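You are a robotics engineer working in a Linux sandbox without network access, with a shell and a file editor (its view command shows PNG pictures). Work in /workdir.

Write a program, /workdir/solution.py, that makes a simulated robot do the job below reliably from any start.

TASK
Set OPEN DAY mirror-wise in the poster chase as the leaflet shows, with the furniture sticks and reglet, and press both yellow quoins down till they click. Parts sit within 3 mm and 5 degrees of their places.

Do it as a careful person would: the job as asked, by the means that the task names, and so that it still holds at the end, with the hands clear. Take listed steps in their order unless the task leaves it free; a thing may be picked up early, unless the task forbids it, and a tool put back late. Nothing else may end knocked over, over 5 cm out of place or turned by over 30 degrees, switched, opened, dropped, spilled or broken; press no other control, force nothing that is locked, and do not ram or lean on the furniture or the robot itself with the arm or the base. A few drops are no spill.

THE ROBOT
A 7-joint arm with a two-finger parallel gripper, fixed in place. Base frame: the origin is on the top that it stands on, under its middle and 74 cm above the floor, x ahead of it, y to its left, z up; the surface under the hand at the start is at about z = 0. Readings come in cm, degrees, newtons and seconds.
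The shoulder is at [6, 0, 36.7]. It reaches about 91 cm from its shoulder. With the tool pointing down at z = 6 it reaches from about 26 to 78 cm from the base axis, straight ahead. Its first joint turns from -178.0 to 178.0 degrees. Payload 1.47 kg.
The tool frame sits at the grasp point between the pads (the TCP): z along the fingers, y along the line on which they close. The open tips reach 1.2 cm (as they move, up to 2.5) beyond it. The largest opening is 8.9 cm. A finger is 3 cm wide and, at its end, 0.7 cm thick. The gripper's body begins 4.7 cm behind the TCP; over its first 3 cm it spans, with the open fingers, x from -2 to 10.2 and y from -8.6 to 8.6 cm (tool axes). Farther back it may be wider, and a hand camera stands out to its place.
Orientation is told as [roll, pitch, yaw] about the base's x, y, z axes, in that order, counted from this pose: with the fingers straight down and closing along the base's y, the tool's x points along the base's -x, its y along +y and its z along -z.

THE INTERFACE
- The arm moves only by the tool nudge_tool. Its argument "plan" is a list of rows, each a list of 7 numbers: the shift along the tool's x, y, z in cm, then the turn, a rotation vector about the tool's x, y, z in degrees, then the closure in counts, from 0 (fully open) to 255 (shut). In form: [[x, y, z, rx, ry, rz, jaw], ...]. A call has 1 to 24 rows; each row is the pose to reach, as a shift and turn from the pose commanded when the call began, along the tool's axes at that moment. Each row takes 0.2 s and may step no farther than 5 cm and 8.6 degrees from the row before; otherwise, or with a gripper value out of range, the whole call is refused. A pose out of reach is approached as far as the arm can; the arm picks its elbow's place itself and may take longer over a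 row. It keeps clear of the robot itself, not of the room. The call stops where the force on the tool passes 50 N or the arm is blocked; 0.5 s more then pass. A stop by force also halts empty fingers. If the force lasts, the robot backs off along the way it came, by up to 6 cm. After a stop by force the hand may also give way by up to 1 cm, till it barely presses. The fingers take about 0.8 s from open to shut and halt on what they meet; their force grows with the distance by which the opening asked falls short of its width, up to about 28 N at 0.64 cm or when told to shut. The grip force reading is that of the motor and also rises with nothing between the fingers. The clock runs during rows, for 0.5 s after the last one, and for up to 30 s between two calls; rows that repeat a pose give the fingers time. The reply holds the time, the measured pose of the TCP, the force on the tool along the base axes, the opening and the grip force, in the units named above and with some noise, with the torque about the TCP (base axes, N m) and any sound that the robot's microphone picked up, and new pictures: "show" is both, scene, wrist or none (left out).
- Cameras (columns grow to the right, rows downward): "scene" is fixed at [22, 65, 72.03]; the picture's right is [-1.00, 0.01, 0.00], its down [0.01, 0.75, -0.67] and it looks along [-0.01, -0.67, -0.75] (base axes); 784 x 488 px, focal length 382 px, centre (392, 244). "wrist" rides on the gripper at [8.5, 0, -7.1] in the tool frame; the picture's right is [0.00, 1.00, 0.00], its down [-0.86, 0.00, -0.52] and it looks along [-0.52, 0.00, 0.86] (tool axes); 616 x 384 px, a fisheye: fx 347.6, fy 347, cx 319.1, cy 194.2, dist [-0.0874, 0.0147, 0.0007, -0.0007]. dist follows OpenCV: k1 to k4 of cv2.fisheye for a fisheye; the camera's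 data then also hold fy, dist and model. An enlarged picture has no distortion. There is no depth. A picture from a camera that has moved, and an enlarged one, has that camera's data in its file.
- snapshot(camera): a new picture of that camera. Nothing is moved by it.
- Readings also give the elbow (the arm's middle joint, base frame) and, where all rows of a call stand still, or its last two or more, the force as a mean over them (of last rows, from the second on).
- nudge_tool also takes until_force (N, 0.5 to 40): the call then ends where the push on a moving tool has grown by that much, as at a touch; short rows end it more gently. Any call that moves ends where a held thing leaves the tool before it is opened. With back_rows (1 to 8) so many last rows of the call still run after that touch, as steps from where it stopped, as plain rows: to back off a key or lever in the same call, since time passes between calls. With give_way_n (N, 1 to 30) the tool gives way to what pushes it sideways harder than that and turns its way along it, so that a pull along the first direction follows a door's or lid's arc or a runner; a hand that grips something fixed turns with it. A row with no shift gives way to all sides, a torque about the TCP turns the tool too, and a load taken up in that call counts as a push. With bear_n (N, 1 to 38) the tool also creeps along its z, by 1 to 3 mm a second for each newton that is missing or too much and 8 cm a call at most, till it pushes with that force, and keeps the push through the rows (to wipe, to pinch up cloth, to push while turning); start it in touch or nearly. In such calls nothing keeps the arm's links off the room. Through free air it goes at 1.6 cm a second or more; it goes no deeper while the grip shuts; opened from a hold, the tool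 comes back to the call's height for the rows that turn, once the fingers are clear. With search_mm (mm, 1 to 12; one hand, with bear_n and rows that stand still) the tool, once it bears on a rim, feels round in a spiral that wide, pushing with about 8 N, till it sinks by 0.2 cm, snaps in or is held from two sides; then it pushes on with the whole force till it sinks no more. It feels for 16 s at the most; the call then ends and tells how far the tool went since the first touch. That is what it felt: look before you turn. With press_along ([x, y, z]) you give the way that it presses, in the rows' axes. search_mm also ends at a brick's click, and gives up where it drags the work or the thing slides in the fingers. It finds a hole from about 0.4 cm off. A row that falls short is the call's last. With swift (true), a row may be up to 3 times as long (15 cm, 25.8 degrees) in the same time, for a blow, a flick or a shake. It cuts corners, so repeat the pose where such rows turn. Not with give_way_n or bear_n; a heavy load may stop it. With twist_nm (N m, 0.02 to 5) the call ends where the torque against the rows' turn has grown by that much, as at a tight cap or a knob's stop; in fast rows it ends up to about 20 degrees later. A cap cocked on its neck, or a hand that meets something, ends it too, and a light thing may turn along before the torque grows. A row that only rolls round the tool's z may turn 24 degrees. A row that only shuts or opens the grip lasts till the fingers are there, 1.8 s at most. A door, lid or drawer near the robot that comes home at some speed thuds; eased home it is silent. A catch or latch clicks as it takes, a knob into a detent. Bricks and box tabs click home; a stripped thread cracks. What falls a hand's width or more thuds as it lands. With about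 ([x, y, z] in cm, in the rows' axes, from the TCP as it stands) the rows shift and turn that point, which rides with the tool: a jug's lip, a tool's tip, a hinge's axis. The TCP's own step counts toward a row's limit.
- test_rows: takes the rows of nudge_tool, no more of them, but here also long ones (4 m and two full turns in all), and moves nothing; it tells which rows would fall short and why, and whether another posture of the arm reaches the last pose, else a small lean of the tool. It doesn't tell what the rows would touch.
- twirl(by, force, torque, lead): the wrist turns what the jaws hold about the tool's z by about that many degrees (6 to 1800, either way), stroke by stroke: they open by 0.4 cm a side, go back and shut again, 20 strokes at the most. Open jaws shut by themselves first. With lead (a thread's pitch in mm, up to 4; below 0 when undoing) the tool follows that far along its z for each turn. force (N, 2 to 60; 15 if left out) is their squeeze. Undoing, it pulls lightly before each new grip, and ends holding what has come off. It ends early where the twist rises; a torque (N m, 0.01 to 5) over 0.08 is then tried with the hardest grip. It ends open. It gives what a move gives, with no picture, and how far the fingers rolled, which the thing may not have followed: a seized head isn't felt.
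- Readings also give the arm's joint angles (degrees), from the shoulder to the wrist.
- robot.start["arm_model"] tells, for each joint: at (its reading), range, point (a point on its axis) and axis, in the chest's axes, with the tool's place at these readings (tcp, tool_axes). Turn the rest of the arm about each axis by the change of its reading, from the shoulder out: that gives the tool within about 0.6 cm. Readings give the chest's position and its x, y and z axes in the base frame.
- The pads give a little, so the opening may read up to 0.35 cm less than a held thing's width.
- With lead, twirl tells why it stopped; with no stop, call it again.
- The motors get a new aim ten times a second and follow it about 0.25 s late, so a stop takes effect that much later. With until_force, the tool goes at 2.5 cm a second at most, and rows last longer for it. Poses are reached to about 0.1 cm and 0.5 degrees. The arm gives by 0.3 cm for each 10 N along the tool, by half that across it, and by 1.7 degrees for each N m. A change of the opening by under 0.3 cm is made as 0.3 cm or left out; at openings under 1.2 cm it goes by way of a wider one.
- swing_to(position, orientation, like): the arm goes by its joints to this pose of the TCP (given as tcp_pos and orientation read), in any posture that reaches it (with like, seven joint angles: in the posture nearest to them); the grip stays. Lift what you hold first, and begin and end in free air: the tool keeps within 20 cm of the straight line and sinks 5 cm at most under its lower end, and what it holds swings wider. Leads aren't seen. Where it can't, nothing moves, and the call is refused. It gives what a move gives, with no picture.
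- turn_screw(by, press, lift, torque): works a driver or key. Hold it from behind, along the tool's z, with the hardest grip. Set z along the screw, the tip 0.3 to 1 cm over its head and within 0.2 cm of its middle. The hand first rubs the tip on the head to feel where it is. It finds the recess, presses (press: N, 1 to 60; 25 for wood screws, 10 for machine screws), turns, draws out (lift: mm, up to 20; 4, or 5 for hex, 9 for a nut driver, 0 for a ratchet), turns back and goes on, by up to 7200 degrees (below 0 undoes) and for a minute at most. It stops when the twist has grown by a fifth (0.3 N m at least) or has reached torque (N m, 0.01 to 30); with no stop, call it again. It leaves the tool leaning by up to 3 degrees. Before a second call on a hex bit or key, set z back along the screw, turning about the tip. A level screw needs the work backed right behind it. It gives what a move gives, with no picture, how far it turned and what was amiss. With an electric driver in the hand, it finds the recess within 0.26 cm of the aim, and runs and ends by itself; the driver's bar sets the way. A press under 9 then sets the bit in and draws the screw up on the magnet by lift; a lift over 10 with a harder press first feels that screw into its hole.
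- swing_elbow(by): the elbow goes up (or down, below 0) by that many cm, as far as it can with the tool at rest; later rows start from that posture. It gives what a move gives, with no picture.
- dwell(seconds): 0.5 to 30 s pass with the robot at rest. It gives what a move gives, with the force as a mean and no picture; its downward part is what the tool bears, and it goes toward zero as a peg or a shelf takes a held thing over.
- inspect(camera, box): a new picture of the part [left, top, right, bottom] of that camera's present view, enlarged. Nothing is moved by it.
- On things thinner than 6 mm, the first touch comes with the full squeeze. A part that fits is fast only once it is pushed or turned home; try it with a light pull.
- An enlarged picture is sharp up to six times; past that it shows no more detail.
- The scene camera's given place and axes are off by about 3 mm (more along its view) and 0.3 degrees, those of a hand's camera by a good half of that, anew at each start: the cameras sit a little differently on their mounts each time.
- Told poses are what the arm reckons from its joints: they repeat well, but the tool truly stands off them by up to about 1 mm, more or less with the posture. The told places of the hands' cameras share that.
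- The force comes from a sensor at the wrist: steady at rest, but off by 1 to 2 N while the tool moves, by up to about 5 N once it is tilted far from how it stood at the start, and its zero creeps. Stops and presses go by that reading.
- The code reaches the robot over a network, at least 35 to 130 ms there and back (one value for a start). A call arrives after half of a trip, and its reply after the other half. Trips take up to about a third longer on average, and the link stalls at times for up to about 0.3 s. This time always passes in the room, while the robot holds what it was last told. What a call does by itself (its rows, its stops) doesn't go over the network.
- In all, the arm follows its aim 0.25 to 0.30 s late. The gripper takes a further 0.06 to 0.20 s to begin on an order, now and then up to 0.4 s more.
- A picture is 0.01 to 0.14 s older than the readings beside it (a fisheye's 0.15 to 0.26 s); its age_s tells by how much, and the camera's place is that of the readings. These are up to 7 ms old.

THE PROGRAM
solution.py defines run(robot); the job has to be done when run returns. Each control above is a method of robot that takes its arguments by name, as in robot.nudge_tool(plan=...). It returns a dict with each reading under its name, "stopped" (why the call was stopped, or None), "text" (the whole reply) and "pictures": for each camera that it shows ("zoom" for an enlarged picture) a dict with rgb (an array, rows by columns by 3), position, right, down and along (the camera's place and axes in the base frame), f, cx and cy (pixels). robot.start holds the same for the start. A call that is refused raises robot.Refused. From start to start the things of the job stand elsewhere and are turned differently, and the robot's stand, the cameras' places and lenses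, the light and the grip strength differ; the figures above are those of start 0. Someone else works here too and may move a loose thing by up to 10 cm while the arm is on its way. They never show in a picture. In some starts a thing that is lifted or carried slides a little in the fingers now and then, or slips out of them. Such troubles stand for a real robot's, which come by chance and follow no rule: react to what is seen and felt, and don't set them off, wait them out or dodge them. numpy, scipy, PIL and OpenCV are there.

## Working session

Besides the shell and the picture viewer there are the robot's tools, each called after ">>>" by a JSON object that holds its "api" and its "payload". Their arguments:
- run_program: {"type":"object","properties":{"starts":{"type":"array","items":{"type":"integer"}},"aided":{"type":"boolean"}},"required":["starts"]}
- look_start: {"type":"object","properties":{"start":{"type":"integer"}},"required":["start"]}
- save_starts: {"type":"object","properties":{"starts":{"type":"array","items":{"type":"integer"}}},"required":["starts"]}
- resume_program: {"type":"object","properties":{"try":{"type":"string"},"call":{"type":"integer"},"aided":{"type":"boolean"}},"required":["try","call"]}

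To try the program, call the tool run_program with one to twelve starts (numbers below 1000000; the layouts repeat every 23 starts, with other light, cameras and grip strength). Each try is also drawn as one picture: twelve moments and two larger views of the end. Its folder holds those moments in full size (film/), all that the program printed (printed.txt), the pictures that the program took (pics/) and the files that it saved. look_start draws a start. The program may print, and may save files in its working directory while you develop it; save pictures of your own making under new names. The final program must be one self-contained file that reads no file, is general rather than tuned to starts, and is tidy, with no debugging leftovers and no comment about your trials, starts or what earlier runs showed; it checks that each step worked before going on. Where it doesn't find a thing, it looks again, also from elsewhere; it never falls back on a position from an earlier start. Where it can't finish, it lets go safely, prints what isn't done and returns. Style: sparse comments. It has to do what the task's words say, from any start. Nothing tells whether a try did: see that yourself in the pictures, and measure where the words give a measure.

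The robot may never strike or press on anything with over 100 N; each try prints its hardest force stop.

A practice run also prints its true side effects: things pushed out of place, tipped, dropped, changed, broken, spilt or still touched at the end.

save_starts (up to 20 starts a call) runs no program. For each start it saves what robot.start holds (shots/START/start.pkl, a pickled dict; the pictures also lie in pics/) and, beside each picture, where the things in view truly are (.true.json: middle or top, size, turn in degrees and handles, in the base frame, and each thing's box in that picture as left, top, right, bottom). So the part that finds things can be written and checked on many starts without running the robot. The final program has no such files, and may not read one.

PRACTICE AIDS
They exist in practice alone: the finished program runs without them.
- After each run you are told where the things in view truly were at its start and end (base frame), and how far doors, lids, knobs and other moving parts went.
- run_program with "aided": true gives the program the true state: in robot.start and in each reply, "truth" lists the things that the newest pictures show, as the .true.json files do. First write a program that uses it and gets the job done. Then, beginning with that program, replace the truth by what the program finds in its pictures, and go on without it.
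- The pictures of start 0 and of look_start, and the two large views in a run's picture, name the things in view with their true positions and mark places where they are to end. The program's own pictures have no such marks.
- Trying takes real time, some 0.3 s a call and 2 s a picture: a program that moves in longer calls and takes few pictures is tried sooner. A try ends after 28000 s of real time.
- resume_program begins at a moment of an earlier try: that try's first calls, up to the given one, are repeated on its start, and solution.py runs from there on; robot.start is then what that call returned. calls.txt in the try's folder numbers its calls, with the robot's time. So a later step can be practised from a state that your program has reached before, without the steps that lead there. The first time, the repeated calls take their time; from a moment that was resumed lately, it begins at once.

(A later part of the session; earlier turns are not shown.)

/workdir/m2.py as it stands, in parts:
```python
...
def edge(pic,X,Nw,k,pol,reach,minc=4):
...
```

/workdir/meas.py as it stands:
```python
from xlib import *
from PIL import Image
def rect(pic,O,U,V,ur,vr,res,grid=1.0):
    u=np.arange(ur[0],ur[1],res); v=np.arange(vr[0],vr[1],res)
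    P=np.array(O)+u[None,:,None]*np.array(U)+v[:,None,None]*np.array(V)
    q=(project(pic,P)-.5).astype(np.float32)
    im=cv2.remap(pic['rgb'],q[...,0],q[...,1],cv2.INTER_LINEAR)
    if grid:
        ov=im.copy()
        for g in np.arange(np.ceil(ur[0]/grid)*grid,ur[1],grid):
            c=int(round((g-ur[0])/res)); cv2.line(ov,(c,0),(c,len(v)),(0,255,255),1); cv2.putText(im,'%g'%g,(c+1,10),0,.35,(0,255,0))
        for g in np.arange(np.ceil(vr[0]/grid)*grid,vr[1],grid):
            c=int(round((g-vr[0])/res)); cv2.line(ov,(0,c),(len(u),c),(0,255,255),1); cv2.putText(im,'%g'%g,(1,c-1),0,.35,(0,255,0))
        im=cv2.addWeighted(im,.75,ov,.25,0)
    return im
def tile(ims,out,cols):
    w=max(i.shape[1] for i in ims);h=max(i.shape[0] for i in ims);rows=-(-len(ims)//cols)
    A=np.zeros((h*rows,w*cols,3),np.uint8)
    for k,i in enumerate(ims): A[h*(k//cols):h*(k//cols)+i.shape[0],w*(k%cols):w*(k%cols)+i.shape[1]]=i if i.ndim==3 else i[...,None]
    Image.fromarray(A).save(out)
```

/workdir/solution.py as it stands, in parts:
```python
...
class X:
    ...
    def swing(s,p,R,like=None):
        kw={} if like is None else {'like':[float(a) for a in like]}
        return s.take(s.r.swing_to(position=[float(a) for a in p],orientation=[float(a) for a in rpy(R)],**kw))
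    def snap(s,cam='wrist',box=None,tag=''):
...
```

View /workdir/my/a.png

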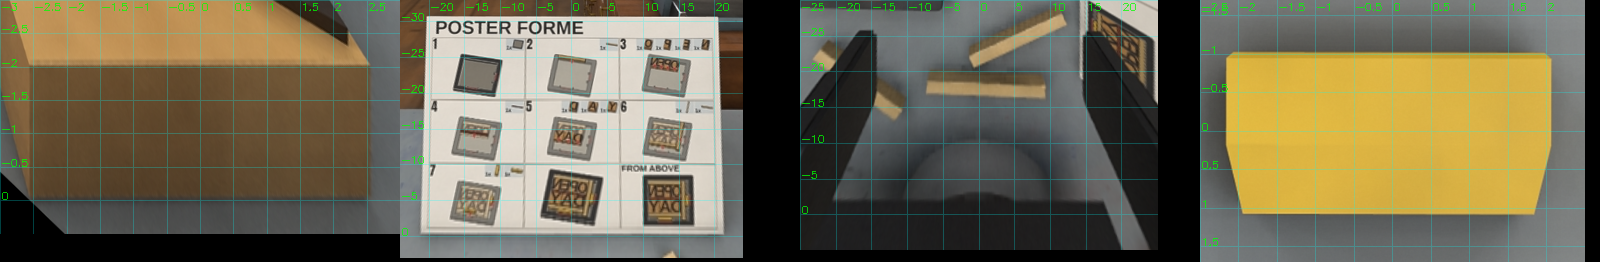

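```bash
cd /workdir
cat > src/1_model.py <<'E'
"""Sets OPEN DAY mirror-wise in the poster chase and locks it with the two quoins.

Lengths are in cm, angles in degrees, poses are 4 x 4 matrices.
"""
import itertools
from dataclasses import dataclass

import cv2
import numpy as np
from numpy.linalg import inv, norm
from scipy.spatial import ConvexHull
from scipy.spatial.transform import Rotation

# The chase's frame: origin under its middle, y toward HEAD, x toward the short quoin.
INNER = (8.25, 7.85)
OUTER = (10.45, 10.05)
FLOOR, RIM = 0.4, 2.0
RED_MARKS = ((-4.4, 1.4, -8.7, -8.2), (8.6, 9.1, -2.1, 2.1))

LEAFLET_WIDTH, LEAFLET_HEIGHT, LEAFLET_LEAN = 42.0, 29.7, 27.0
LETTER_DEPTH, LETTER_HEIGHT, RELIEF = 5.1, 2.3, 0.25

# Each block's width and its raised glyph as seen from above, in tenths of a mm.
GLYPHS = {
    'O': (3.71, '20,-239 58,-230 88,-213 114,-190 136,-161 152,-124 164,-82 171,-28 171,28 164,82 152,124 136,161 '
                '114,190 88,213 58,230 20,239 -20,239 -58,230 -88,213 -114,190 -136,161 -152,124 -164,82 -171,28 '
                '-171,-28 -164,-82 -152,-124 -136,-161 -114,-190 -88,-213 -58,-230 -20,-239 | -13,-163 -47,-149 '
                '-76,-116 -94,-65 -100,0 -94,65 -76,116 -47,149 -13,163 13,163 47,149 76,116 94,65 100,0 94,-65 '
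                '76,-116 47,-149 13,-163'),
    'P': (3.21, '144,-238 144,238 -27,239 -70,230 -96,215 -113,200 -132,171 -146,112 -146,74 -140,29 -128,-1 '
                '-102,-38 -62,-63 -32,-70 73,-70 73,-238 | -61,37 -71,71 -69,116 -58,138 -38,156 -17,162 73,162 '
                '73,8 -21,8 -43,17'),
    'E': (2.91, '130,-237 130,238 -121,238 -121,161 63,161 63,41 -106,41 -106,-35 63,-35 63,-162 -130,-162 '
                '-130,-237'),
    'N': (3.60, '164,-237 164,237 77,237 -96,-124 -96,237 -164,237 -164,-237 -73,-237 96,119 96,-237'),
    'D': (4.21, '-38,-232 10,-238 195,-238 195,238 10,238 -39,231 -76,218 -111,199 -139,176 -164,142 -182,101 '
                '-192,60 -196,0 -192,-60 -182,-101 -164,-142 -139,-176 -111,-199 -76,-218 | -46,-141 -69,-119 '
                '-89,-86 -103,-24 -103,24 -89,86 -69,119 -46,141 -20,155 20,162 104,162 104,-162 20,-162 -20,-155'),
    'A': (4.71, '-220,-237 -130,-237 -86,-116 86,-116 130,-237 220,-237 56,238 -56,238 | -64,-38 0,161 64,-38'),
    'Y': (4.51, '-47,-237 47,-237 47,-42 208,238 113,238 0,42 -113,238 -208,238 -47,-42'),
    'B': (3.41, '-66,-234 -38,-238 154,-238 154,238 -40,238 -68,230 -92,218 -121,187 -136,135 -131,75 -110,36 '
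                '-78,12 -119,-8 -140,-32 -152,-60 -156,-116 -152,-150 -135,-186 -96,-222 | -59,82 -62,116 -56,140 '
                '-44,155 -12,165 82,165 82,46 -14,46 -48,62 | -80,-122 -82,-82 -73,-56 -57,-40 -23,-30 82,-30 '
                '82,-166 -21,-166 -46,-161 -68,-146'),
    'V': (4.01, '40,-237 183,237 103,237 0,-148 -103,237 -183,237 -40,-237'),
}


class Trouble(Exception):
    """A step did not work and has to be looked at and tried again."""


def shift(x=0.0, y=0.0, z=0.0):
    pose = np.eye(4)
    pose[:3, 3] = x, y, z
    return pose


def turn(axis, angle):
    i, j = {'x': (1, 2), 'y': (2, 0), 'z': (0, 1)}[axis]
    c, s = np.cos(np.radians(angle)), np.sin(np.radians(angle))
    pose = np.eye(4)
    pose[i, i], pose[i, j], pose[j, i], pose[j, j] = c, -s, s, c
    return pose


def twist(six):
    pose = shift(*six[:3])
    pose[:3, :3] = cv2.Rodrigues(np.radians(np.asarray(six[3:], float)))[0]
    return pose


def untwist(pose):
    return np.r_[pose[:3, 3], Rotation.from_matrix(pose[:3, :3]).as_rotvec(degrees=True)]


def apply(pose, points):
    return np.asarray(points, float) @ pose[:3, :3].T + pose[:3, 3]


def unit(v):
    return v / (norm(v, axis=-1, keepdims=True) + 1e-12)


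def wrap(angle):
    return (angle + 180.0) % 360.0 - 180.0


def bearing(v):
    return np.degrees(np.arctan2(v[1], v[0]))


def tilt(pose):
    return np.degrees(np.arccos(np.clip(pose[2, 2], -1, 1)))


def apart(a, b):
    return norm(a[:2, 3] - b[:2, 3])


def at_height(points, z):
    points = np.asarray(points, float)
    return np.concatenate([points[..., :2], np.full(points.shape[:-1] + (1,), float(z))], -1)


def pointing(heading, lean=0.0, roll=0.0):
    """The tool pointing down with its camera toward heading; lean tips the fingers that way."""
    return turn('z', heading) @ turn('x', 180) @ turn('y', lean) @ turn('x', roll)


@dataclass
class Box:
    pose: np.ndarray
    half: np.ndarray

    @classmethod
    def between(cls, low, high, frame=np.eye(4)):
        low, high = np.array(low, float), np.array(high, float)
        return cls(frame @ shift(*(low + high) / 2), abs(high - low) / 2)

    def corners(self):
        return apply(self.pose, np.array(list(itertools.product((-1, 1), repeat=3))) * self.half)

    def skin(self, spacing):
        axes = [np.linspace(-h, h, int(np.ceil(2 * h / spacing)) + 1) for h in self.half]
        grid = np.array(list(itertools.product(*axes)))
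        return apply(self.pose, grid[(abs(grid) > self.half - 1e-6).any(1)])

    def local(self, points):
        return (points - self.pose[:3, 3]) @ self.pose[:3, :3]

    def distance(self, points):
        d = abs(self.local(points)) - self.half
        return norm(np.maximum(d, 0), axis=-1) + np.minimum(d.max(-1), 0)

    def hides(self, eye, points):
        start = self.local(eye)
        ray = self.local(points) - start + 1e-9
        a, b = (-self.half - start) / ray, (self.half - start) / ray
        enter, leave = np.minimum(a, b).max(-1), np.maximum(a, b).min(-1)
        return (enter < leave) & (leave > 0) & (enter < 1 - 0.15 / norm(ray, axis=-1))


class Shape:
    """A convex part, centred, with z up as it stands in the forme and x along its line."""

    def __init__(self, name, kind, colour, size, corners=None, glyph=()):
        self.name, self.kind, self.colour, self.glyph = name, kind, colour, glyph
        self.size = np.array(size, float)
        self.corners = Box(np.eye(4), self.size / 2).corners() if corners is None else np.array(corners)
        self.top = self.corners[:, 2].max()
        self.radius = norm(self.size) / 2
        self.alike = [np.eye(4)]
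        if kind != 'letter' or name in 'ON':
            self.alike.append(turn('z', 180))
        if kind == 'stick':
            rolls = range(0, 360, 90 if size[1] == size[2] else 180)
            self.alike = [a @ turn('x', roll) for a in self.alike for roll in rolls]

        hull = ConvexHull(self.corners)
        rows = []
        for i, j in itertools.combinations(range(len(hull.simplices)), 2):
            shared = np.intersect1d(hull.simplices[i], hull.simplices[j])
            faces = hull.equations[[i, j], :3]
            if len(shared) == 2 and faces[0] @ faces[1] < 0.9999:
                a, b = self.corners[shared]
                rows += [(p, unit(b - a), *faces) for p in along(a, b)]
        self.edges = np.array(rows).transpose(1, 0, 2)
        rows = [(p, unit(b - a)) for loop in glyph for a, b in zip(loop, np.roll(loop, -1, 0)) for p in along(a, b)]
        self.strokes = np.array(rows).reshape(-1, 2, 3).transpose(1, 0, 2)

    def resting(self, attitude, x, y, ground=0.0):
        return shift(x, y, ground + abs(attitude[2, :3]) @ self.size / 2) @ attitude

    def usual_rests(self):
        return [turn('x', 90), np.eye(4)] if self.kind == 'quoin' else [np.eye(4)]

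    def tumbled_rests(self):
        if self.kind == 'letter':
            return [turn('x', 90), turn('x', -90), turn('y', 90), turn('y', -90), turn('x', 180)]
        if self.kind == 'quoin':
            return [turn('x', 180)]
        return [turn('x', 90)] if self.size[1] != self.size[2] else []


def along(a, b, most=18):
    length = norm(b - a)
    count = min(most, int(np.ceil(length / 0.28))) if length > 0.2 else 0
    inset = min(0.2, length / 2)
    return [a + unit(b - a) * s for s in np.linspace(inset, length - inset, count)]


def letter_shape(name):
    width, text = GLYPHS[name]
    half = np.array([width, LETTER_DEPTH, LETTER_HEIGHT]) / 2
    loops = [np.array([pair.split(',') for pair in loop.split()], float) / 100 for loop in text.split('|')]
    body = Box.between(-half, half - [0, 0, RELIEF]).corners()
    return Shape(name, 'letter', 'wood', 2 * half, body, [at_height(loop, half[2]) for loop in loops])


def quoin_shape(name, length):
    rings = ((-1.05, 0.22), (-0.15, 0.0), (0.98, 0.0), (1.05, 0.07))
    corners = [(sx * (length / 2 - inset), sy * (0.65 - inset), z)
               for z, inset in rings for sx in (-1, 1) for sy in (-1, 1)]
    return Shape(name, 'quoin', 'yellow', (length, 1.3, 2.1), corners)


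SHAPES = {shape.name: shape for shape in [
    *map(letter_shape, GLYPHS),
    Shape('short stick', 'stick', 'wood', (13.5, 1.6, 1.6)),
    Shape('long stick', 'stick', 'wood', (15.6, 1.6, 1.6)),
    Shape('reglet', 'stick', 'red', (13.5, 0.8, 1.6)),
    quoin_shape('long quoin', 5.8),
    quoin_shape('short quoin', 4.2),
]}


@dataclass(eq=False)
class Part:
    shape: Shape
    pose: np.ndarray

    def box(self):
        return Box(self.pose, self.shape.size / 2)


def chase_walls(chase):
    (a, b), (c, d) = INNER, OUTER
    spans = ((-c, -d, -a, d), (a, -d, c, d), (-c, -d, c, -b), (-c, b, c, d),
             (-5.0, -b, -4.5, -7.07), (1.5, -b, 2.0, -7.07), (7.47, -2.7, a, -2.2), (7.47, 2.2, a, 2.7))
    return [Box.between((x0, y0, 0), (x1, y1, RIM), chase) for x0, y0, x1, y1 in spans]


def leaflet_boxes(leaflet):
    """The leaning board and its stand; the frame lies at the board's foot with y to the back."""
    half = LEAFLET_WIDTH / 2
    return [Box.between((-half, 0, 0), (half, 1, LEAFLET_HEIGHT), leaflet @ turn('x', -LEAFLET_LEAN)),
            Box.between((-half, 7, 0), (half, 19.5, 13), leaflet),
            Box.between((-half, 0.5, 0), (half, 19.5, 1), leaflet)]


ROBOT_STAND = [Box.between((-14, -14, 7), (14, 21, 10))] + [
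    Box.between((-11, -4.6, 0), (11, 4.6, 7), turn('z', a)) for a in (0, 45, 90, 135)]

OPENINGS = (0.0, 0.79, 1.69, 3.28, 5.08, 6.8, 8.89)
WIDE = OPENINGS[-1]
FINGER, FINGER_HALF_WIDTH = 0.7, 1.5


def jaw_counts(opening):
    return int(round(np.interp(opening, OPENINGS, (255, 230, 205, 160, 110, 60, 0))))


def tip_reach(opening):
    """How far the fingertips stand beyond the TCP."""
    return float(np.interp(opening, OPENINGS, (2.44, 2.49, 2.51, 2.47, 2.28, 1.93, 1.22)))


def finger_boxes(opening, hand=np.eye(4)):
    """Blade, rib and knuckle of each finger."""
    y, tip = opening / 2, tip_reach(opening)
    spans = ((FINGER_HALF_WIDTH, FINGER, 0, 4.0), (0.9, 1.35, 0.8, 4.0), (1.4, 2.0, 4.0, 5.5), (1.4, 4.2, 5.3, 7.0))
    return [Box.between((-x, side * y, tip - back), (x, side * (y + thick), tip - front), hand)
            for side in (-1, 1) for x, thick, front, back in spans]


E
cat > src/2_vision.py <<'E'
class Camera:
    """What has been learnt about the hand camera: its seat on the mount and its colour cast."""

    def __init__(self):
        self.mount = np.eye(4)
        self.gains = np.ones(3, np.float32)


class View:
    def __init__(self, picture, camera, hand, opening):
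        self.picture, self.camera, self.hand, self.opening = picture, camera, hand, opening
        self.told = shift(*picture['position'])
        self.told[:3, :3] = np.array([picture['right'], picture['down'], picture['along']]).T
        self.height, self.width = picture['rgb'].shape[:2]
        self.cache = {}

    @property
    def eye(self):
        return (self.told @ self.camera.mount)[:3, 3]

    def project(self, points, mount=None):
        pic = self.picture
        pose = self.told @ (self.camera.mount if mount is None else mount)
        d = (np.asarray(points, float) - pose[:3, 3]) @ pose[:3, :3]
        if pic.get('model') == 'fisheye':
            r = np.hypot(d[..., 0], d[..., 1]) + 1e-12
            angle = np.minimum(np.arctan2(r, d[..., 2]), 1.5)
            scale = angle * np.polyval([*pic['dist'][::-1], 1], angle ** 2) / r
        else:
            scale = 1 / np.maximum(d[..., 2], 0.5)
        return d[..., :2] * scale[..., None] * (pic['f'], pic.get('fy', pic['f'])) + (pic['cx'], pic['cy'])

    def channel(self, name):
        key = name, self.camera.gains.tobytes()
        if key not in self.cache:
            self.cache[key] = self.clear_of_fingers() if name == 'clear' else colour_channel(self.rgb(), name)
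        return self.cache[key]

    def rgb(self):
        return cv2.GaussianBlur(self.picture['rgb'].astype(np.float32), (0, 0), 0.7) * self.camera.gains

    def clear_of_fingers(self):
        mask = np.zeros((self.height, self.width), np.float32)
        mask[3:-3, 3:-3] = 1
        for box in finger_boxes(self.opening, self.hand):
            pixels = self.project(Box(box.pose, box.half + 0.08).skin(2.0))
            cv2.fillConvexPoly(mask, cv2.convexHull(np.clip(pixels, -2e4, 2e4).astype(np.int32)), 0)
        if self.picture.get('model') == 'fisheye':
            y, x = np.mgrid[:self.height, :self.width]
            mask[np.hypot(x - self.picture['cx'], y - self.picture['cy']) > 0.94 * self.picture['f']] = 0
        return mask

    def sees(self, points, screens=()):
        seen = sample(self.channel('clear'), self.project(points)) > 0.99
        for box in screens:
            seen[seen] = ~box.hides(self.eye, points[seen])
        return seen


def sample(image, pixels):
    grid = np.clip(pixels - 0.5, -9, 3e4).astype(np.float32)
    flat = grid.ndim == 2
    if grid.size == 0:
        return np.zeros(grid.shape[:-1], np.float32)
    values = cv2.remap(image, grid[None] if flat else grid, None, cv2.INTER_LINEAR)
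    return values[0] if flat else values


def colour_channel(rgb, name):
    if name == 'dark':
        return -0.5 * np.log(rgb.mean(-1) + 60)
    i, j = {'wood': (0, 2), 'red': (0, 1), 'yellow': (1, 2)}[name]
    return (rgb[..., i] - rgb[..., j]) / (rgb[..., i] + rgb[..., j] + 40)


def colour_masks(rgb):
    warm = colour_channel(rgb, 'wood') > 0.15
    red = warm & (colour_channel(rgb, 'red') > 0.19) & (colour_channel(rgb, 'yellow') < 0.2)
    yellow = warm & (colour_channel(rgb, 'yellow') > 0.33)
    return {'wood': warm & ~red & ~yellow, 'red': red, 'yellow': yellow, 'any': warm}


def disc(radius):
    return cv2.getStructuringElement(cv2.MORPH_ELLIPSE, (2 * int(round(radius)) + 1,) * 2)


class Grid:
    """A level raster in the base frame, with rows along y."""

    def __init__(self, low, high, z, step):
        self.low, self.z, self.step = np.array(low[:2], float), z, step
        x, y = np.meshgrid(np.arange(low[0], high[0], step), np.arange(low[1], high[1], step))
        self.points = np.stack([x, y, np.full_like(x, z)], -1)
        self.shape = x.shape

    @classmethod
    def around(cls, middle, radius, z, step):
        radius = np.ceil(radius / step) * step
        return cls(np.array(middle[:2]) - radius, np.array(middle[:2]) + radius + step / 2, z, step)

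    def cells(self, points):
        return (np.asarray(points)[..., :2] - self.low) / self.step

    def polygon(self, points):
        return np.round(self.cells(points) * 16).astype(np.int32)

    def fill(self, points):
        mask = np.zeros(self.shape, np.uint8)
        return cv2.fillConvexPoly(mask, cv2.convexHull(self.polygon(points)), 1, shift=4)

    def picture(self, view):
        rgb = view.rgb()
        pixels_a_cell = view.picture['f'] * self.step / norm(view.eye - self.points.mean((0, 1)))
        if pixels_a_cell > 3:
            rgb = cv2.GaussianBlur(rgb, (0, 0), 0.25 * pixels_a_cell)
        return sample(rgb, view.project(self.points))

    def mosaic(self, views, screens=()):
        """The median colour of each cell over the views that see it, and how many do."""
        seen = np.array([view.sees(self.points, screens) for view in views])
        stack = np.sort(np.where(seen[..., None], [self.picture(view) for view in views], np.float32(999)), 0)
        count = seen.sum(0)
        middle = [np.take_along_axis(stack, np.maximum(i, 0)[None, ..., None], 0)[0]
                  for i in ((count - 1) // 2, count // 2)]
        return np.where(count[..., None] > 0, (middle[0] + middle[1]) / 2, 0).astype(np.float32), count


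def outline(shape, eye):
    """The edges that show from eye, as (channel, points, directions, outward normals)."""
    points, directions, one, other = shape.edges
    sight = unit(eye - points)
    rim = ((sight * one).sum(1) > 0) != ((sight * other).sum(1) > 0)
    groups = [(shape.colour, points[rim], directions[rim], unit(one + other)[rim])]
    if shape.glyph and eye[2] > shape.size[2]:
        points, directions = shape.strokes
        into_glyph = np.cross([0, 0, 1], directions)
        facing = ((eye - points) * into_glyph).sum(1) < 0
        points = points - np.outer(facing, [0, 0, RELIEF])
        behind = eye + (points - eye) * ((eye[2] - shape.top) / (eye[2] - points[:, 2]))[:, None]
        keep = (abs(behind - 0.15 * into_glyph)[:, :2] < shape.size[:2] / 2 - 0.05).all(1)
        name, rim_points, rim_directions, normals = groups[0]
        over = eye + (rim_points - eye) * ((eye[2] - shape.size[2] / 2) / (eye[2] - rim_points[:, 2]))[:, None]
        loop = shape.glyph[0][:, :2].astype(np.float32)
        bare = np.array([cv2.pointPolygonTest(loop, (float(x), float(y)), True) < -0.12 for x, y, _ in over])
        groups = [(name, rim_points[bare], rim_directions[bare], normals[bare]),
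                  (name, points[keep], directions[keep], into_glyph[keep])]
    return groups


def rectangle_edges(x0, x1, y0, y1, z, inset=0.0):
    corners = np.array([(x0, y0, z), (x1, y0, z), (x1, y1, z), (x0, y1, z)])
    rows = [(p, unit(b - a), np.cross(unit(b - a), [0, 0, 1]))
            for a, b in zip(corners, np.roll(corners, -1, 0))
            for p in along(a + inset * unit(b - a), b - inset * unit(b - a), 24)]
    return np.array(rows).transpose(1, 0, 2)


CHASE_MARKS = np.concatenate([rectangle_edges(*mark, RIM + 0.02) for mark in RED_MARKS], 1)
CHASE_OUTSIDE = rectangle_edges(-OUTER[0], OUTER[0], -OUTER[1], OUTER[1], RIM - 0.05, 0.8)
CHASE_FLOOR = rectangle_edges(-INNER[0], INNER[0], -INNER[1], INNER[1], FLOOR, 0.6)


def chase_outline(eye):
    points, _, normals = CHASE_OUTSIDE
    far = ((eye - points) * normals).sum(1) < 0
    points, directions, normals = CHASE_FLOOR
    shown = ((eye - points) * normals).sum(1) < 0
    return [('red', *CHASE_MARKS), ('dark', *CHASE_OUTSIDE[:, far]),
            ('dark', points[shown], directions[shown], -normals[shown])]


def find_edges(view, edges_from, pose, reach, screens):
    """For each model edge point in sight: the nearby pixel where its channel falls off outward."""
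    found = []
    for name, points, directions, normals in edges_from(apply(inv(pose), view.eye)):
        seen = view.sees(apply(pose, points), screens)
        points, directions, normals = points[seen], directions[seen], normals[seen]
        if not len(points):
            continue
        world = apply(pose, points)
        pixels = view.project(world)
        tangent = unit(view.project(apply(pose, points + 0.01 * directions)) - pixels)
        outward = tangent[:, ::-1] * (1, -1)
        outward *= np.sign(((view.project(apply(pose, points + 0.01 * normals)) - pixels) * outward).sum(1))[:, None]
        size = norm(world - view.eye, axis=1) / view.picture['f']
        stride = max(0.5, 0.012 / size.mean())
        span = int(max(reach / size.mean(), 2.5) / stride) + 1
        steps = np.arange(-span - 4, span + 5) * stride
        lines = pixels[:, None] + outward[:, None] * steps[:, None]
        profile = np.mean([sample(view.channel(name), lines + tangent[:, None] * k * stride)
                           for k in (-6, -3, 0, 3, 6)], 0)
        fall = cv2.filter2D(profile, -1, np.float32([[1, 2, 3, 2, 0, -2, -3, -2, -1]]) / 8)
        fall *= cv2.erode(sample(view.channel('clear'), lines), np.ones((1, 9))) > 0.99
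        fall, steps = fall[:, 4:-4], steps[4:-4]
        best = (fall * (1 - 0.3 * (steps / steps[-1]) ** 2))[:, 1:-1].argmax(1) + 1
        before, peak, after = (fall[np.arange(len(best)), best + k] for k in (-1, 0, 1))
        good = (peak > 0.035) & (peak >= before) & (peak >= after)
        offset = steps[best] + stride * np.clip(0.5 * (before - after) / (before - 2 * peak + after - 1e-9), -1, 1)
        found.append((points, pixels + outward * offset[:, None], outward * size[:, None], good))
    return [np.concatenate(column) for column in zip(*found)]


def solve(misses, start, spread, noise):
    """Robust least squares, with each unknown expected within its spread of zero."""
    x = start.copy()
    for _ in range(4):
        r = misses(x)
        slope = np.stack([(misses(x + 1e-3 * spread * e) - r) / 1e-3 for e in np.eye(len(x))], 1)
        weighted = slope.T / (1 + (r / noise) ** 2) / max(noise, 0.06) ** 2
        x -= spread * np.linalg.solve(weighted @ slope + np.eye(len(x)), weighted @ r + x / spread)
    return x


LYING = (1.0, 1.0, 0.01, 0.02, 0.02, 10.0)
LOOSE = (1.0, 1.0, 0.5, 10.0, 10.0, 10.0)


def fit(views, edges_from, pose, spread=LYING, reaches=(0.4, 0.2, 0.1), screens=(), axes=np.eye(4)):
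    """Moves a model onto its edges; returns the pose and the share of its edges that agree."""
    frame = axes.copy()
    frame[:3, 3] = pose[:3, 3]
    rest = inv(frame) @ pose
    x, share = np.zeros(6), 0.0
    for reach in reaches:
        matches = [(view, find_edges(view, edges_from, frame @ twist(x) @ rest, reach, screens)) for view in views]
        matches = [(view, match) for view, match in matches if match]
        if sum(match[3].sum() for _, match in matches) < 8:
            return pose, 0.0

        def misses(six):
            moved = frame @ twist(six) @ rest
            return np.concatenate([((view.project(apply(moved, points)) - pixels) * outward).sum(1)[good]
                                   for view, (points, pixels, outward, good) in matches])

        x = solve(misses, x, np.array(spread), reach / 4)
        share = (abs(misses(x)) < 0.06).sum() / sum(len(match[3]) for _, match in matches)
    return frame @ twist(x) @ rest, share


def fit_part(views, shape, pose, **options):
    return fit(views, lambda eye: outline(shape, eye), pose, **options)


def calibrate(camera, views, chase):
    """Finds the camera's true seat and the chase's pose from views of the chase from several sides."""
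    x, share = np.zeros(12), 0.0
    spread = np.array([1, 1, 0.01, 0.01, 0.01, 5, 0.1, 0.1, 0.15, 0.06, 0.06, 0.06])
    for reach in (0.7, 0.35, 0.15, 0.08):
        pose = chase @ twist(x[:6])
        matches = [(view, find_edges(view, chase_outline, pose, reach, chase_walls(pose))) for view in views]
        matches = [(view, match) for view, match in matches if match]
        if not matches:
            break

        def misses(values):
            moved, mount = chase @ twist(values[:6]), twist(values[6:])
            return np.concatenate([((view.project(apply(moved, points), mount) - pixels) * outward).sum(1)[good]
                                   for view, (points, pixels, outward, good) in matches])

        x = solve(misses, x, spread, reach / 3)
        camera.mount = twist(x[6:])
        share = (abs(misses(x)) < 0.06).sum() / sum(len(match[3]) for _, match in matches)
    return chase @ twist(x[:6]), share


def stencil(shape, pose, eye, grid):
    """The part cast from eye onto the grid: 1 where its colour shows, -1 on its glyph, less round it."""
    def cast(points):
        ray = apply(pose, points) - eye
        return eye + ray * ((grid.z - eye[2]) / ray[:, 2:])

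    body = grid.fill(cast(shape.corners))
    image = 1.6 * body.astype(np.float32) - 0.6 * cv2.dilate(body, disc(0.45 / grid.step)).astype(np.float32)
    if shape.glyph and apply(inv(pose), eye)[2] > shape.size[2]:
        cv2.fillPoly(image, [grid.polygon(cast(loop)) for loop in shape.glyph], -1, shift=4)
    return image


def evidence(view, grid, screens):
    """For each colour: 1 where it shows, -1 where it does not and 0 where the view is blocked."""
    seen = view.sees(grid.points, screens)
    return {name: np.where(seen, 2.0 * mask - 1, 0).astype(np.float32)
            for name, mask in colour_masks(grid.picture(view)).items()}


def likeness(view, shape, pose, screens=()):
    grid = Grid.around(pose[:3, 3], shape.radius + 2, pose[2, 3], 0.05)
    model = stencil(shape, pose, view.eye, grid)
    used = model != 0
    points, model = grid.points[used][None, ::2], model[used][::2]
    seen = view.sees(points, screens)[0]
    colour = colour_masks(sample(view.rgb(), view.project(points))[0])[shape.colour]
    return (model * (2.0 * colour - 1))[seen].sum() / max(abs(model[seen]).sum(), 0.6 * abs(model).sum())


def recognise(view, spot, radius, guesses, screens=(), ground=0.0):
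    """Tries (shape, rest) guesses within radius of spot; returns (score, shape, pose), the best first."""
    step, z = 0.15, ground + 1.2
    fields, rough = {}, []
    for shape, rest in guesses:
        span = np.ceil(shape.radius + 1.5)
        if span not in fields:
            grid = Grid.around(spot, radius + span, z, step)
            fields[span] = Grid.around(spot, span, z, step), grid, evidence(view, grid, screens)
        window, grid, field = fields[span]
        if (field[shape.colour] > 0).sum() * step ** 2 < 2:
            continue
        half_turn = any(np.allclose(turn('z', 180) @ rest, rest @ alike) for alike in shape.alike)
        tries = []
        for yaw in np.arange(0, 180 if half_turn else 360, 3 if shape.kind == 'stick' else 7.5):
            pose = shape.resting(turn('z', yaw) @ rest, spot[0], spot[1], ground)
            model = stencil(shape, pose, view.eye, window)
            _, score, _, cell = cv2.minMaxLoc(cv2.matchTemplate(field[shape.colour], model, cv2.TM_CCORR))
            tries.append((score / abs(model).sum(), yaw, shift(*grid.low + step * np.array(cell) - window.low) @ pose))
        best = max(tries, key=lambda t: t[0])
        rough.append((best[0], shape, best[2]))
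        if not half_turn:
            other = max((t for t in tries if abs(wrap(t[1] - best[1])) > 120), key=lambda t: t[0])
            rough.append((other[0], shape, other[2]))
    results = []
    for _, shape, pose in sorted(rough, key=lambda t: -t[0])[:6]:
        pose, share = fit_part([view], shape, pose, screens=screens)
        results.append((0.7 * likeness(view, shape, pose, screens) + 0.3 * share, shape, pose))
    return sorted(results, key=lambda t: -t[0])


def warm_spots(view, middle, radius, screens):
    """The middles and sizes of the part-coloured patches round a place, the nearest first."""
    grid = Grid.around(middle, radius, 1.2, 0.15)
    warm = (evidence(view, grid, screens)['any'] > 0).astype(np.uint8)
    warm = cv2.morphologyEx(cv2.morphologyEx(warm, cv2.MORPH_CLOSE, disc(4)), cv2.MORPH_OPEN, disc(1))
    _, _, stats, centres = cv2.connectedComponentsWithStats(warm)
    spots = [(grid.low + centre * grid.step, area)
             for centre, area in zip(centres[1:], stats[1:, cv2.CC_STAT_AREA] * grid.step ** 2) if 2.5 < area < 120]
    return sorted(spots, key=lambda spot: norm(spot[0] - middle[:2]))


def chase_guesses(views, grid, screens):
    """Likely poses of the chase: a dark frame with two red marks."""
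    rgb, count = grid.mosaic(views, screens)
    grey = (count > 0) & (abs(colour_channel(rgb, 'wood')) < 0.12)
    if not grey.any():
        return []
    dark = colour_channel(rgb, 'dark')
    usual = np.median(dark[grey])
    dark = np.clip(np.where(grey, dark - usual, 0), -0.15, 0.3).astype(np.float32)
    red = np.clip(colour_channel(rgb, 'red') - 1.5 * abs(colour_channel(rgb, 'yellow')) - 0.05, 0, 0.15)
    window = Grid.around((0, 0), 17, RIM, grid.step)
    tries = []
    for yaw in range(0, 360, 3):
        x, y, _ = np.moveaxis(apply(turn('z', -yaw), window.points), -1, 0)
        out = np.maximum(abs(x) - OUTER[0], abs(y) - OUTER[1])
        frame, beside = (out < 0) & (out > -2.2), ((out > 0.8) & (out < 2)) | ((out < -3) & (out > -4))
        marks = sum((x > a) & (x < b) & (y > c) & (y < d) for a, b, c, d in RED_MARKS)
        score = sum(cv2.matchTemplate(image, model.astype(np.float32), cv2.TM_CCORR) for image, model in
                    ((dark, frame / frame.sum() - beside / beside.sum()), (red, marks / marks.sum())))
        _, best, _, cell = cv2.minMaxLoc(score)
        tries.append((best, shift(*grid.low + grid.step * np.array(cell) - window.low) @ turn('z', yaw)))
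    return [pose for _, pose in sorted(tries, key=lambda t: -t[0])[:3]]


def balance_colours(camera, views):
    """Sets the gains so that the table top is neutral; returns its brightness."""
    grid = Grid((15, -60), (80, 60), 0.0, 1.0)
    brightness = 120.0
    for tolerance in (0.13, 0.06, 0.04):
        rgb, _ = grid.mosaic(views, ROBOT_STAND)
        light = rgb.mean(-1)
        table = (abs(colour_channel(rgb, 'wood')) < tolerance) & (light > 55) & (light < 185)
        if table.any():
            colour = np.median(rgb[table] / light[table, None], 0)
            camera.gains = (camera.gains / colour).astype(np.float32)
            brightness = np.median(light[table])
    return brightness


def find_leaflet(views, brightness):
    """The pose of the leaning white board on which the views agree, or None."""
    whites = []
    for view in views:
        rgb = view.rgb()
        white = (rgb.mean(-1) > 1.3 * brightness) & (abs(colour_channel(rgb, 'wood') - 0.07) < 0.07)
        whites.append(cv2.morphologyEx(white.astype(np.float32), cv2.MORPH_CLOSE, disc(5)))
    slope = np.tan(np.radians(LEAFLET_LEAN))

    def whiteness(points):
        seen = np.array([view.sees(points) for view in views])
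        votes = np.array([sample(white, view.project(points)) for view, white in zip(views, whites)])
        return (((votes * seen).sum(0) / (seen.sum(0) + 0.3)) ** 2).astype(np.float32)

    def board(half_width, heights):
        x, z = np.meshgrid(half_width, heights)
        return np.stack([x, z * slope, z], -1).reshape(-1, 3)

    layers = {z: Grid((-50, -110), (130, 110), z, 1.0) for z in (1.0, 7.0, 13.0, 19.0, 25.0)}
    fields = {z: whiteness(grid.points) for z, grid in layers.items()}
    window = Grid.around((0, 0), 26, 0.0, 1.0)
    tries = []
    for yaw in range(0, 360, 5):
        score = 0
        for z, field in fields.items():
            line = window.fill(apply(turn('z', yaw), board([-20, 20], [z]))).astype(np.float32)
            score = score + cv2.matchTemplate(field, line / line.sum(), cv2.TM_CCORR) / len(fields)
        _, best, _, cell = cv2.minMaxLoc(score)
        tries.append((best, shift(*layers[1.0].low + np.array(cell) - window.low) @ turn('z', yaw)))
    best, pose = max(tries, key=lambda t: t[0])
    if best < 0.2:
        return None

    across, up = np.linspace(-20, 20, 21), np.linspace(1, 25.5, 13)
    inside = np.r_[board(across, [0.4, 1, 25.5, 26.1]), board([-20.5, -19.5, 19.5, 20.5], up)]
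    outside = np.r_[board(across, [-1, -0.4, 26.9, 27.5]), board([-22.5, -21.5, 21.5, 22.5], up)]
    for step in (2, 2, 1, 1, 0.5, 0.5, 0.25):
        poses = [pose @ shift(step * x, step * y) @ turn('z', 2 * step * a)
                 for x, y, a in itertools.product((0, -1, 1), repeat=3)]
        contrast = (whiteness(np.array([apply(p, inside) for p in poses])).mean(1)
                    - whiteness(np.array([apply(p, outside) for p in poses])).mean(1))
        pose = poses[contrast.argmax()]
    return pose


class TableMap:
    """Where the table is, where it is bare, and where something part-coloured lies on it."""

    def __init__(self, views, brightness, screens):
        self.grid = grid = Grid((-30, -100), (110, 100), 1.0, 0.4)
        rgb, count = grid.mosaic(views, screens)
        light = rgb.mean(-1) / brightness
        grey = (abs(colour_channel(rgb, 'wood')) < 0.045) & (light > 0.5) & (light < 1.45)
        grey = cv2.morphologyEx(grey.astype(np.uint8), cv2.MORPH_OPEN, disc(2))
        _, labels, stats, _ = cv2.connectedComponentsWithStats(cv2.dilate(grey, disc(4)))
        if len(stats) < 2:
            raise Trouble('the table is not in sight')
        self.bare = (labels == 1 + stats[1:, cv2.CC_STAT_AREA].argmax()) & (grey > 0)
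        self.inland = cv2.distanceTransform(grid.fill(grid.points[self.bare]), cv2.DIST_L2, 3) * grid.step
        self.warm = (colour_channel(rgb, 'wood') > 0.14) & (self.inland > 1.0) & (light > 0.4)
        self.covered = ~self.bare & (self.inland > 1.0) & (count > 0)

    def margin(self, points):
        """How far points lie from the table's edge."""
        return sample(self.inland, self.grid.cells(points) + 0.5)

    def near(self, boxes, margin):
        mask = np.zeros(self.grid.shape, np.uint8)
        for box in boxes:
            mask |= self.grid.fill(box.corners())
        return cv2.dilate(mask, disc(margin / self.grid.step)) > 0

    def strangers(self, known):
        """Tall boxes round whatever else stands on the table, such as ink tins."""
        rest = (self.covered & ~self.near(known, 3.5)).astype(np.uint8)
        loops, _ = cv2.findContours(cv2.morphologyEx(rest, cv2.MORPH_OPEN, disc(6)),
                                    cv2.RETR_EXTERNAL, cv2.CHAIN_APPROX_SIMPLE)
        boxes = []
        for centre, size, angle in map(cv2.minAreaRect, loops):
            place = self.grid.low + np.array(centre) * self.grid.step
            boxes.append(Box(shift(*place, 4.5) @ turn('z', angle), np.r_[np.array(size) * self.grid.step / 2, 4.5]))
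        return boxes


E
cat > t_survey.py <<'E'
import pickle,json,time,sys
exec(open('src/1_model.py').read()+open('src/2_vision.py').read())
from meas import tile
np.set_printoptions(suppress=True,precision=2,linewidth=150)
def mk(p,cam):
    h=np.eye(4);h[:3,:3]=p['R'];h[:3,3]=p['p']; return View(p,cam,h,p['w'])
if __name__=='__main__':
  ims=[]
  for s in(2,5,13,17,18,20):
    cam=Camera(); V=[mk(p,cam) for p in pickle.load(open(f'runs/009_start{s}/pics.pkl','rb'))]
    t=time.time(); b=balance_colours(cam,V); t1=time.time(); L=find_leaflet(V,b); t2=time.time()
    scr=ROBOT_STAND+leaflet_boxes(L)
    C=chase_guesses(V,Grid((0,-75),(90,75),RIM,.3),scr); t3=time.time()
    M=TableMap(V,b,scr); t4=time.time()
    print(s,cam.gains,round(b),'leaf',apply(L,[0,9.65,0]),round(bearing(L[:,0])),'chase',C[0][:2,3],round(bearing(C[0][:,0])),np.diff([t,t1,t2,t3,t4]))
    im=np.dstack([M.warm*255,M.bare*120+(M.inland>0)*40,M.covered*200]).astype(np.uint8)
    for bx in M.strangers(scr+chase_walls(C[0]))+scr: cv2.polylines(im,[cv2.convexHull(M.grid.polygon(bx.corners()))],True,(255,255,0),1,shift=4)
    ims.append(im[::-1])
  tile(ims,'my/a.png',3)
E
python3 t_survey.py
```

```text
2 [1.05 0.98 0.98] 104 leaf [ -2.5  -41.02   0.  ] -41 chase [ 39.3 -19.5] 135 [0.38 0.42 1.26 0.86]
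5 [0.99 1.02 1.  ] 138 leaf [51.92 52.4   0.  ] 179 chase [50.1  5.1] 0 [0.31 0.39 1.17 0.82]
13 [1.07 1.01 0.93] 127 leaf [  6.15 -57.5    0.  ] -7 chase [ 34.2 -31.8] 138 [0.29 0.39 1.23 0.85]
17 [1.07 1.02 0.92] 124 leaf [60.1   6.85  0.  ] -140 chase [33.6 30.9] -135 [0.3  0.4  1.16 0.83]
18 [1.01 0.99 1.  ] 119 leaf [ 41.67 -26.62   0.  ] -178 chase [47.1 11.1] 9 [0.3  0.4  1.23 0.86]
20 [0.97 0.98 1.05] 134 leaf [ 48.92 -28.65   0.  ] -179 chase [47.7  8.4] 174 [0.3  0.4  1.17 0.83]
```

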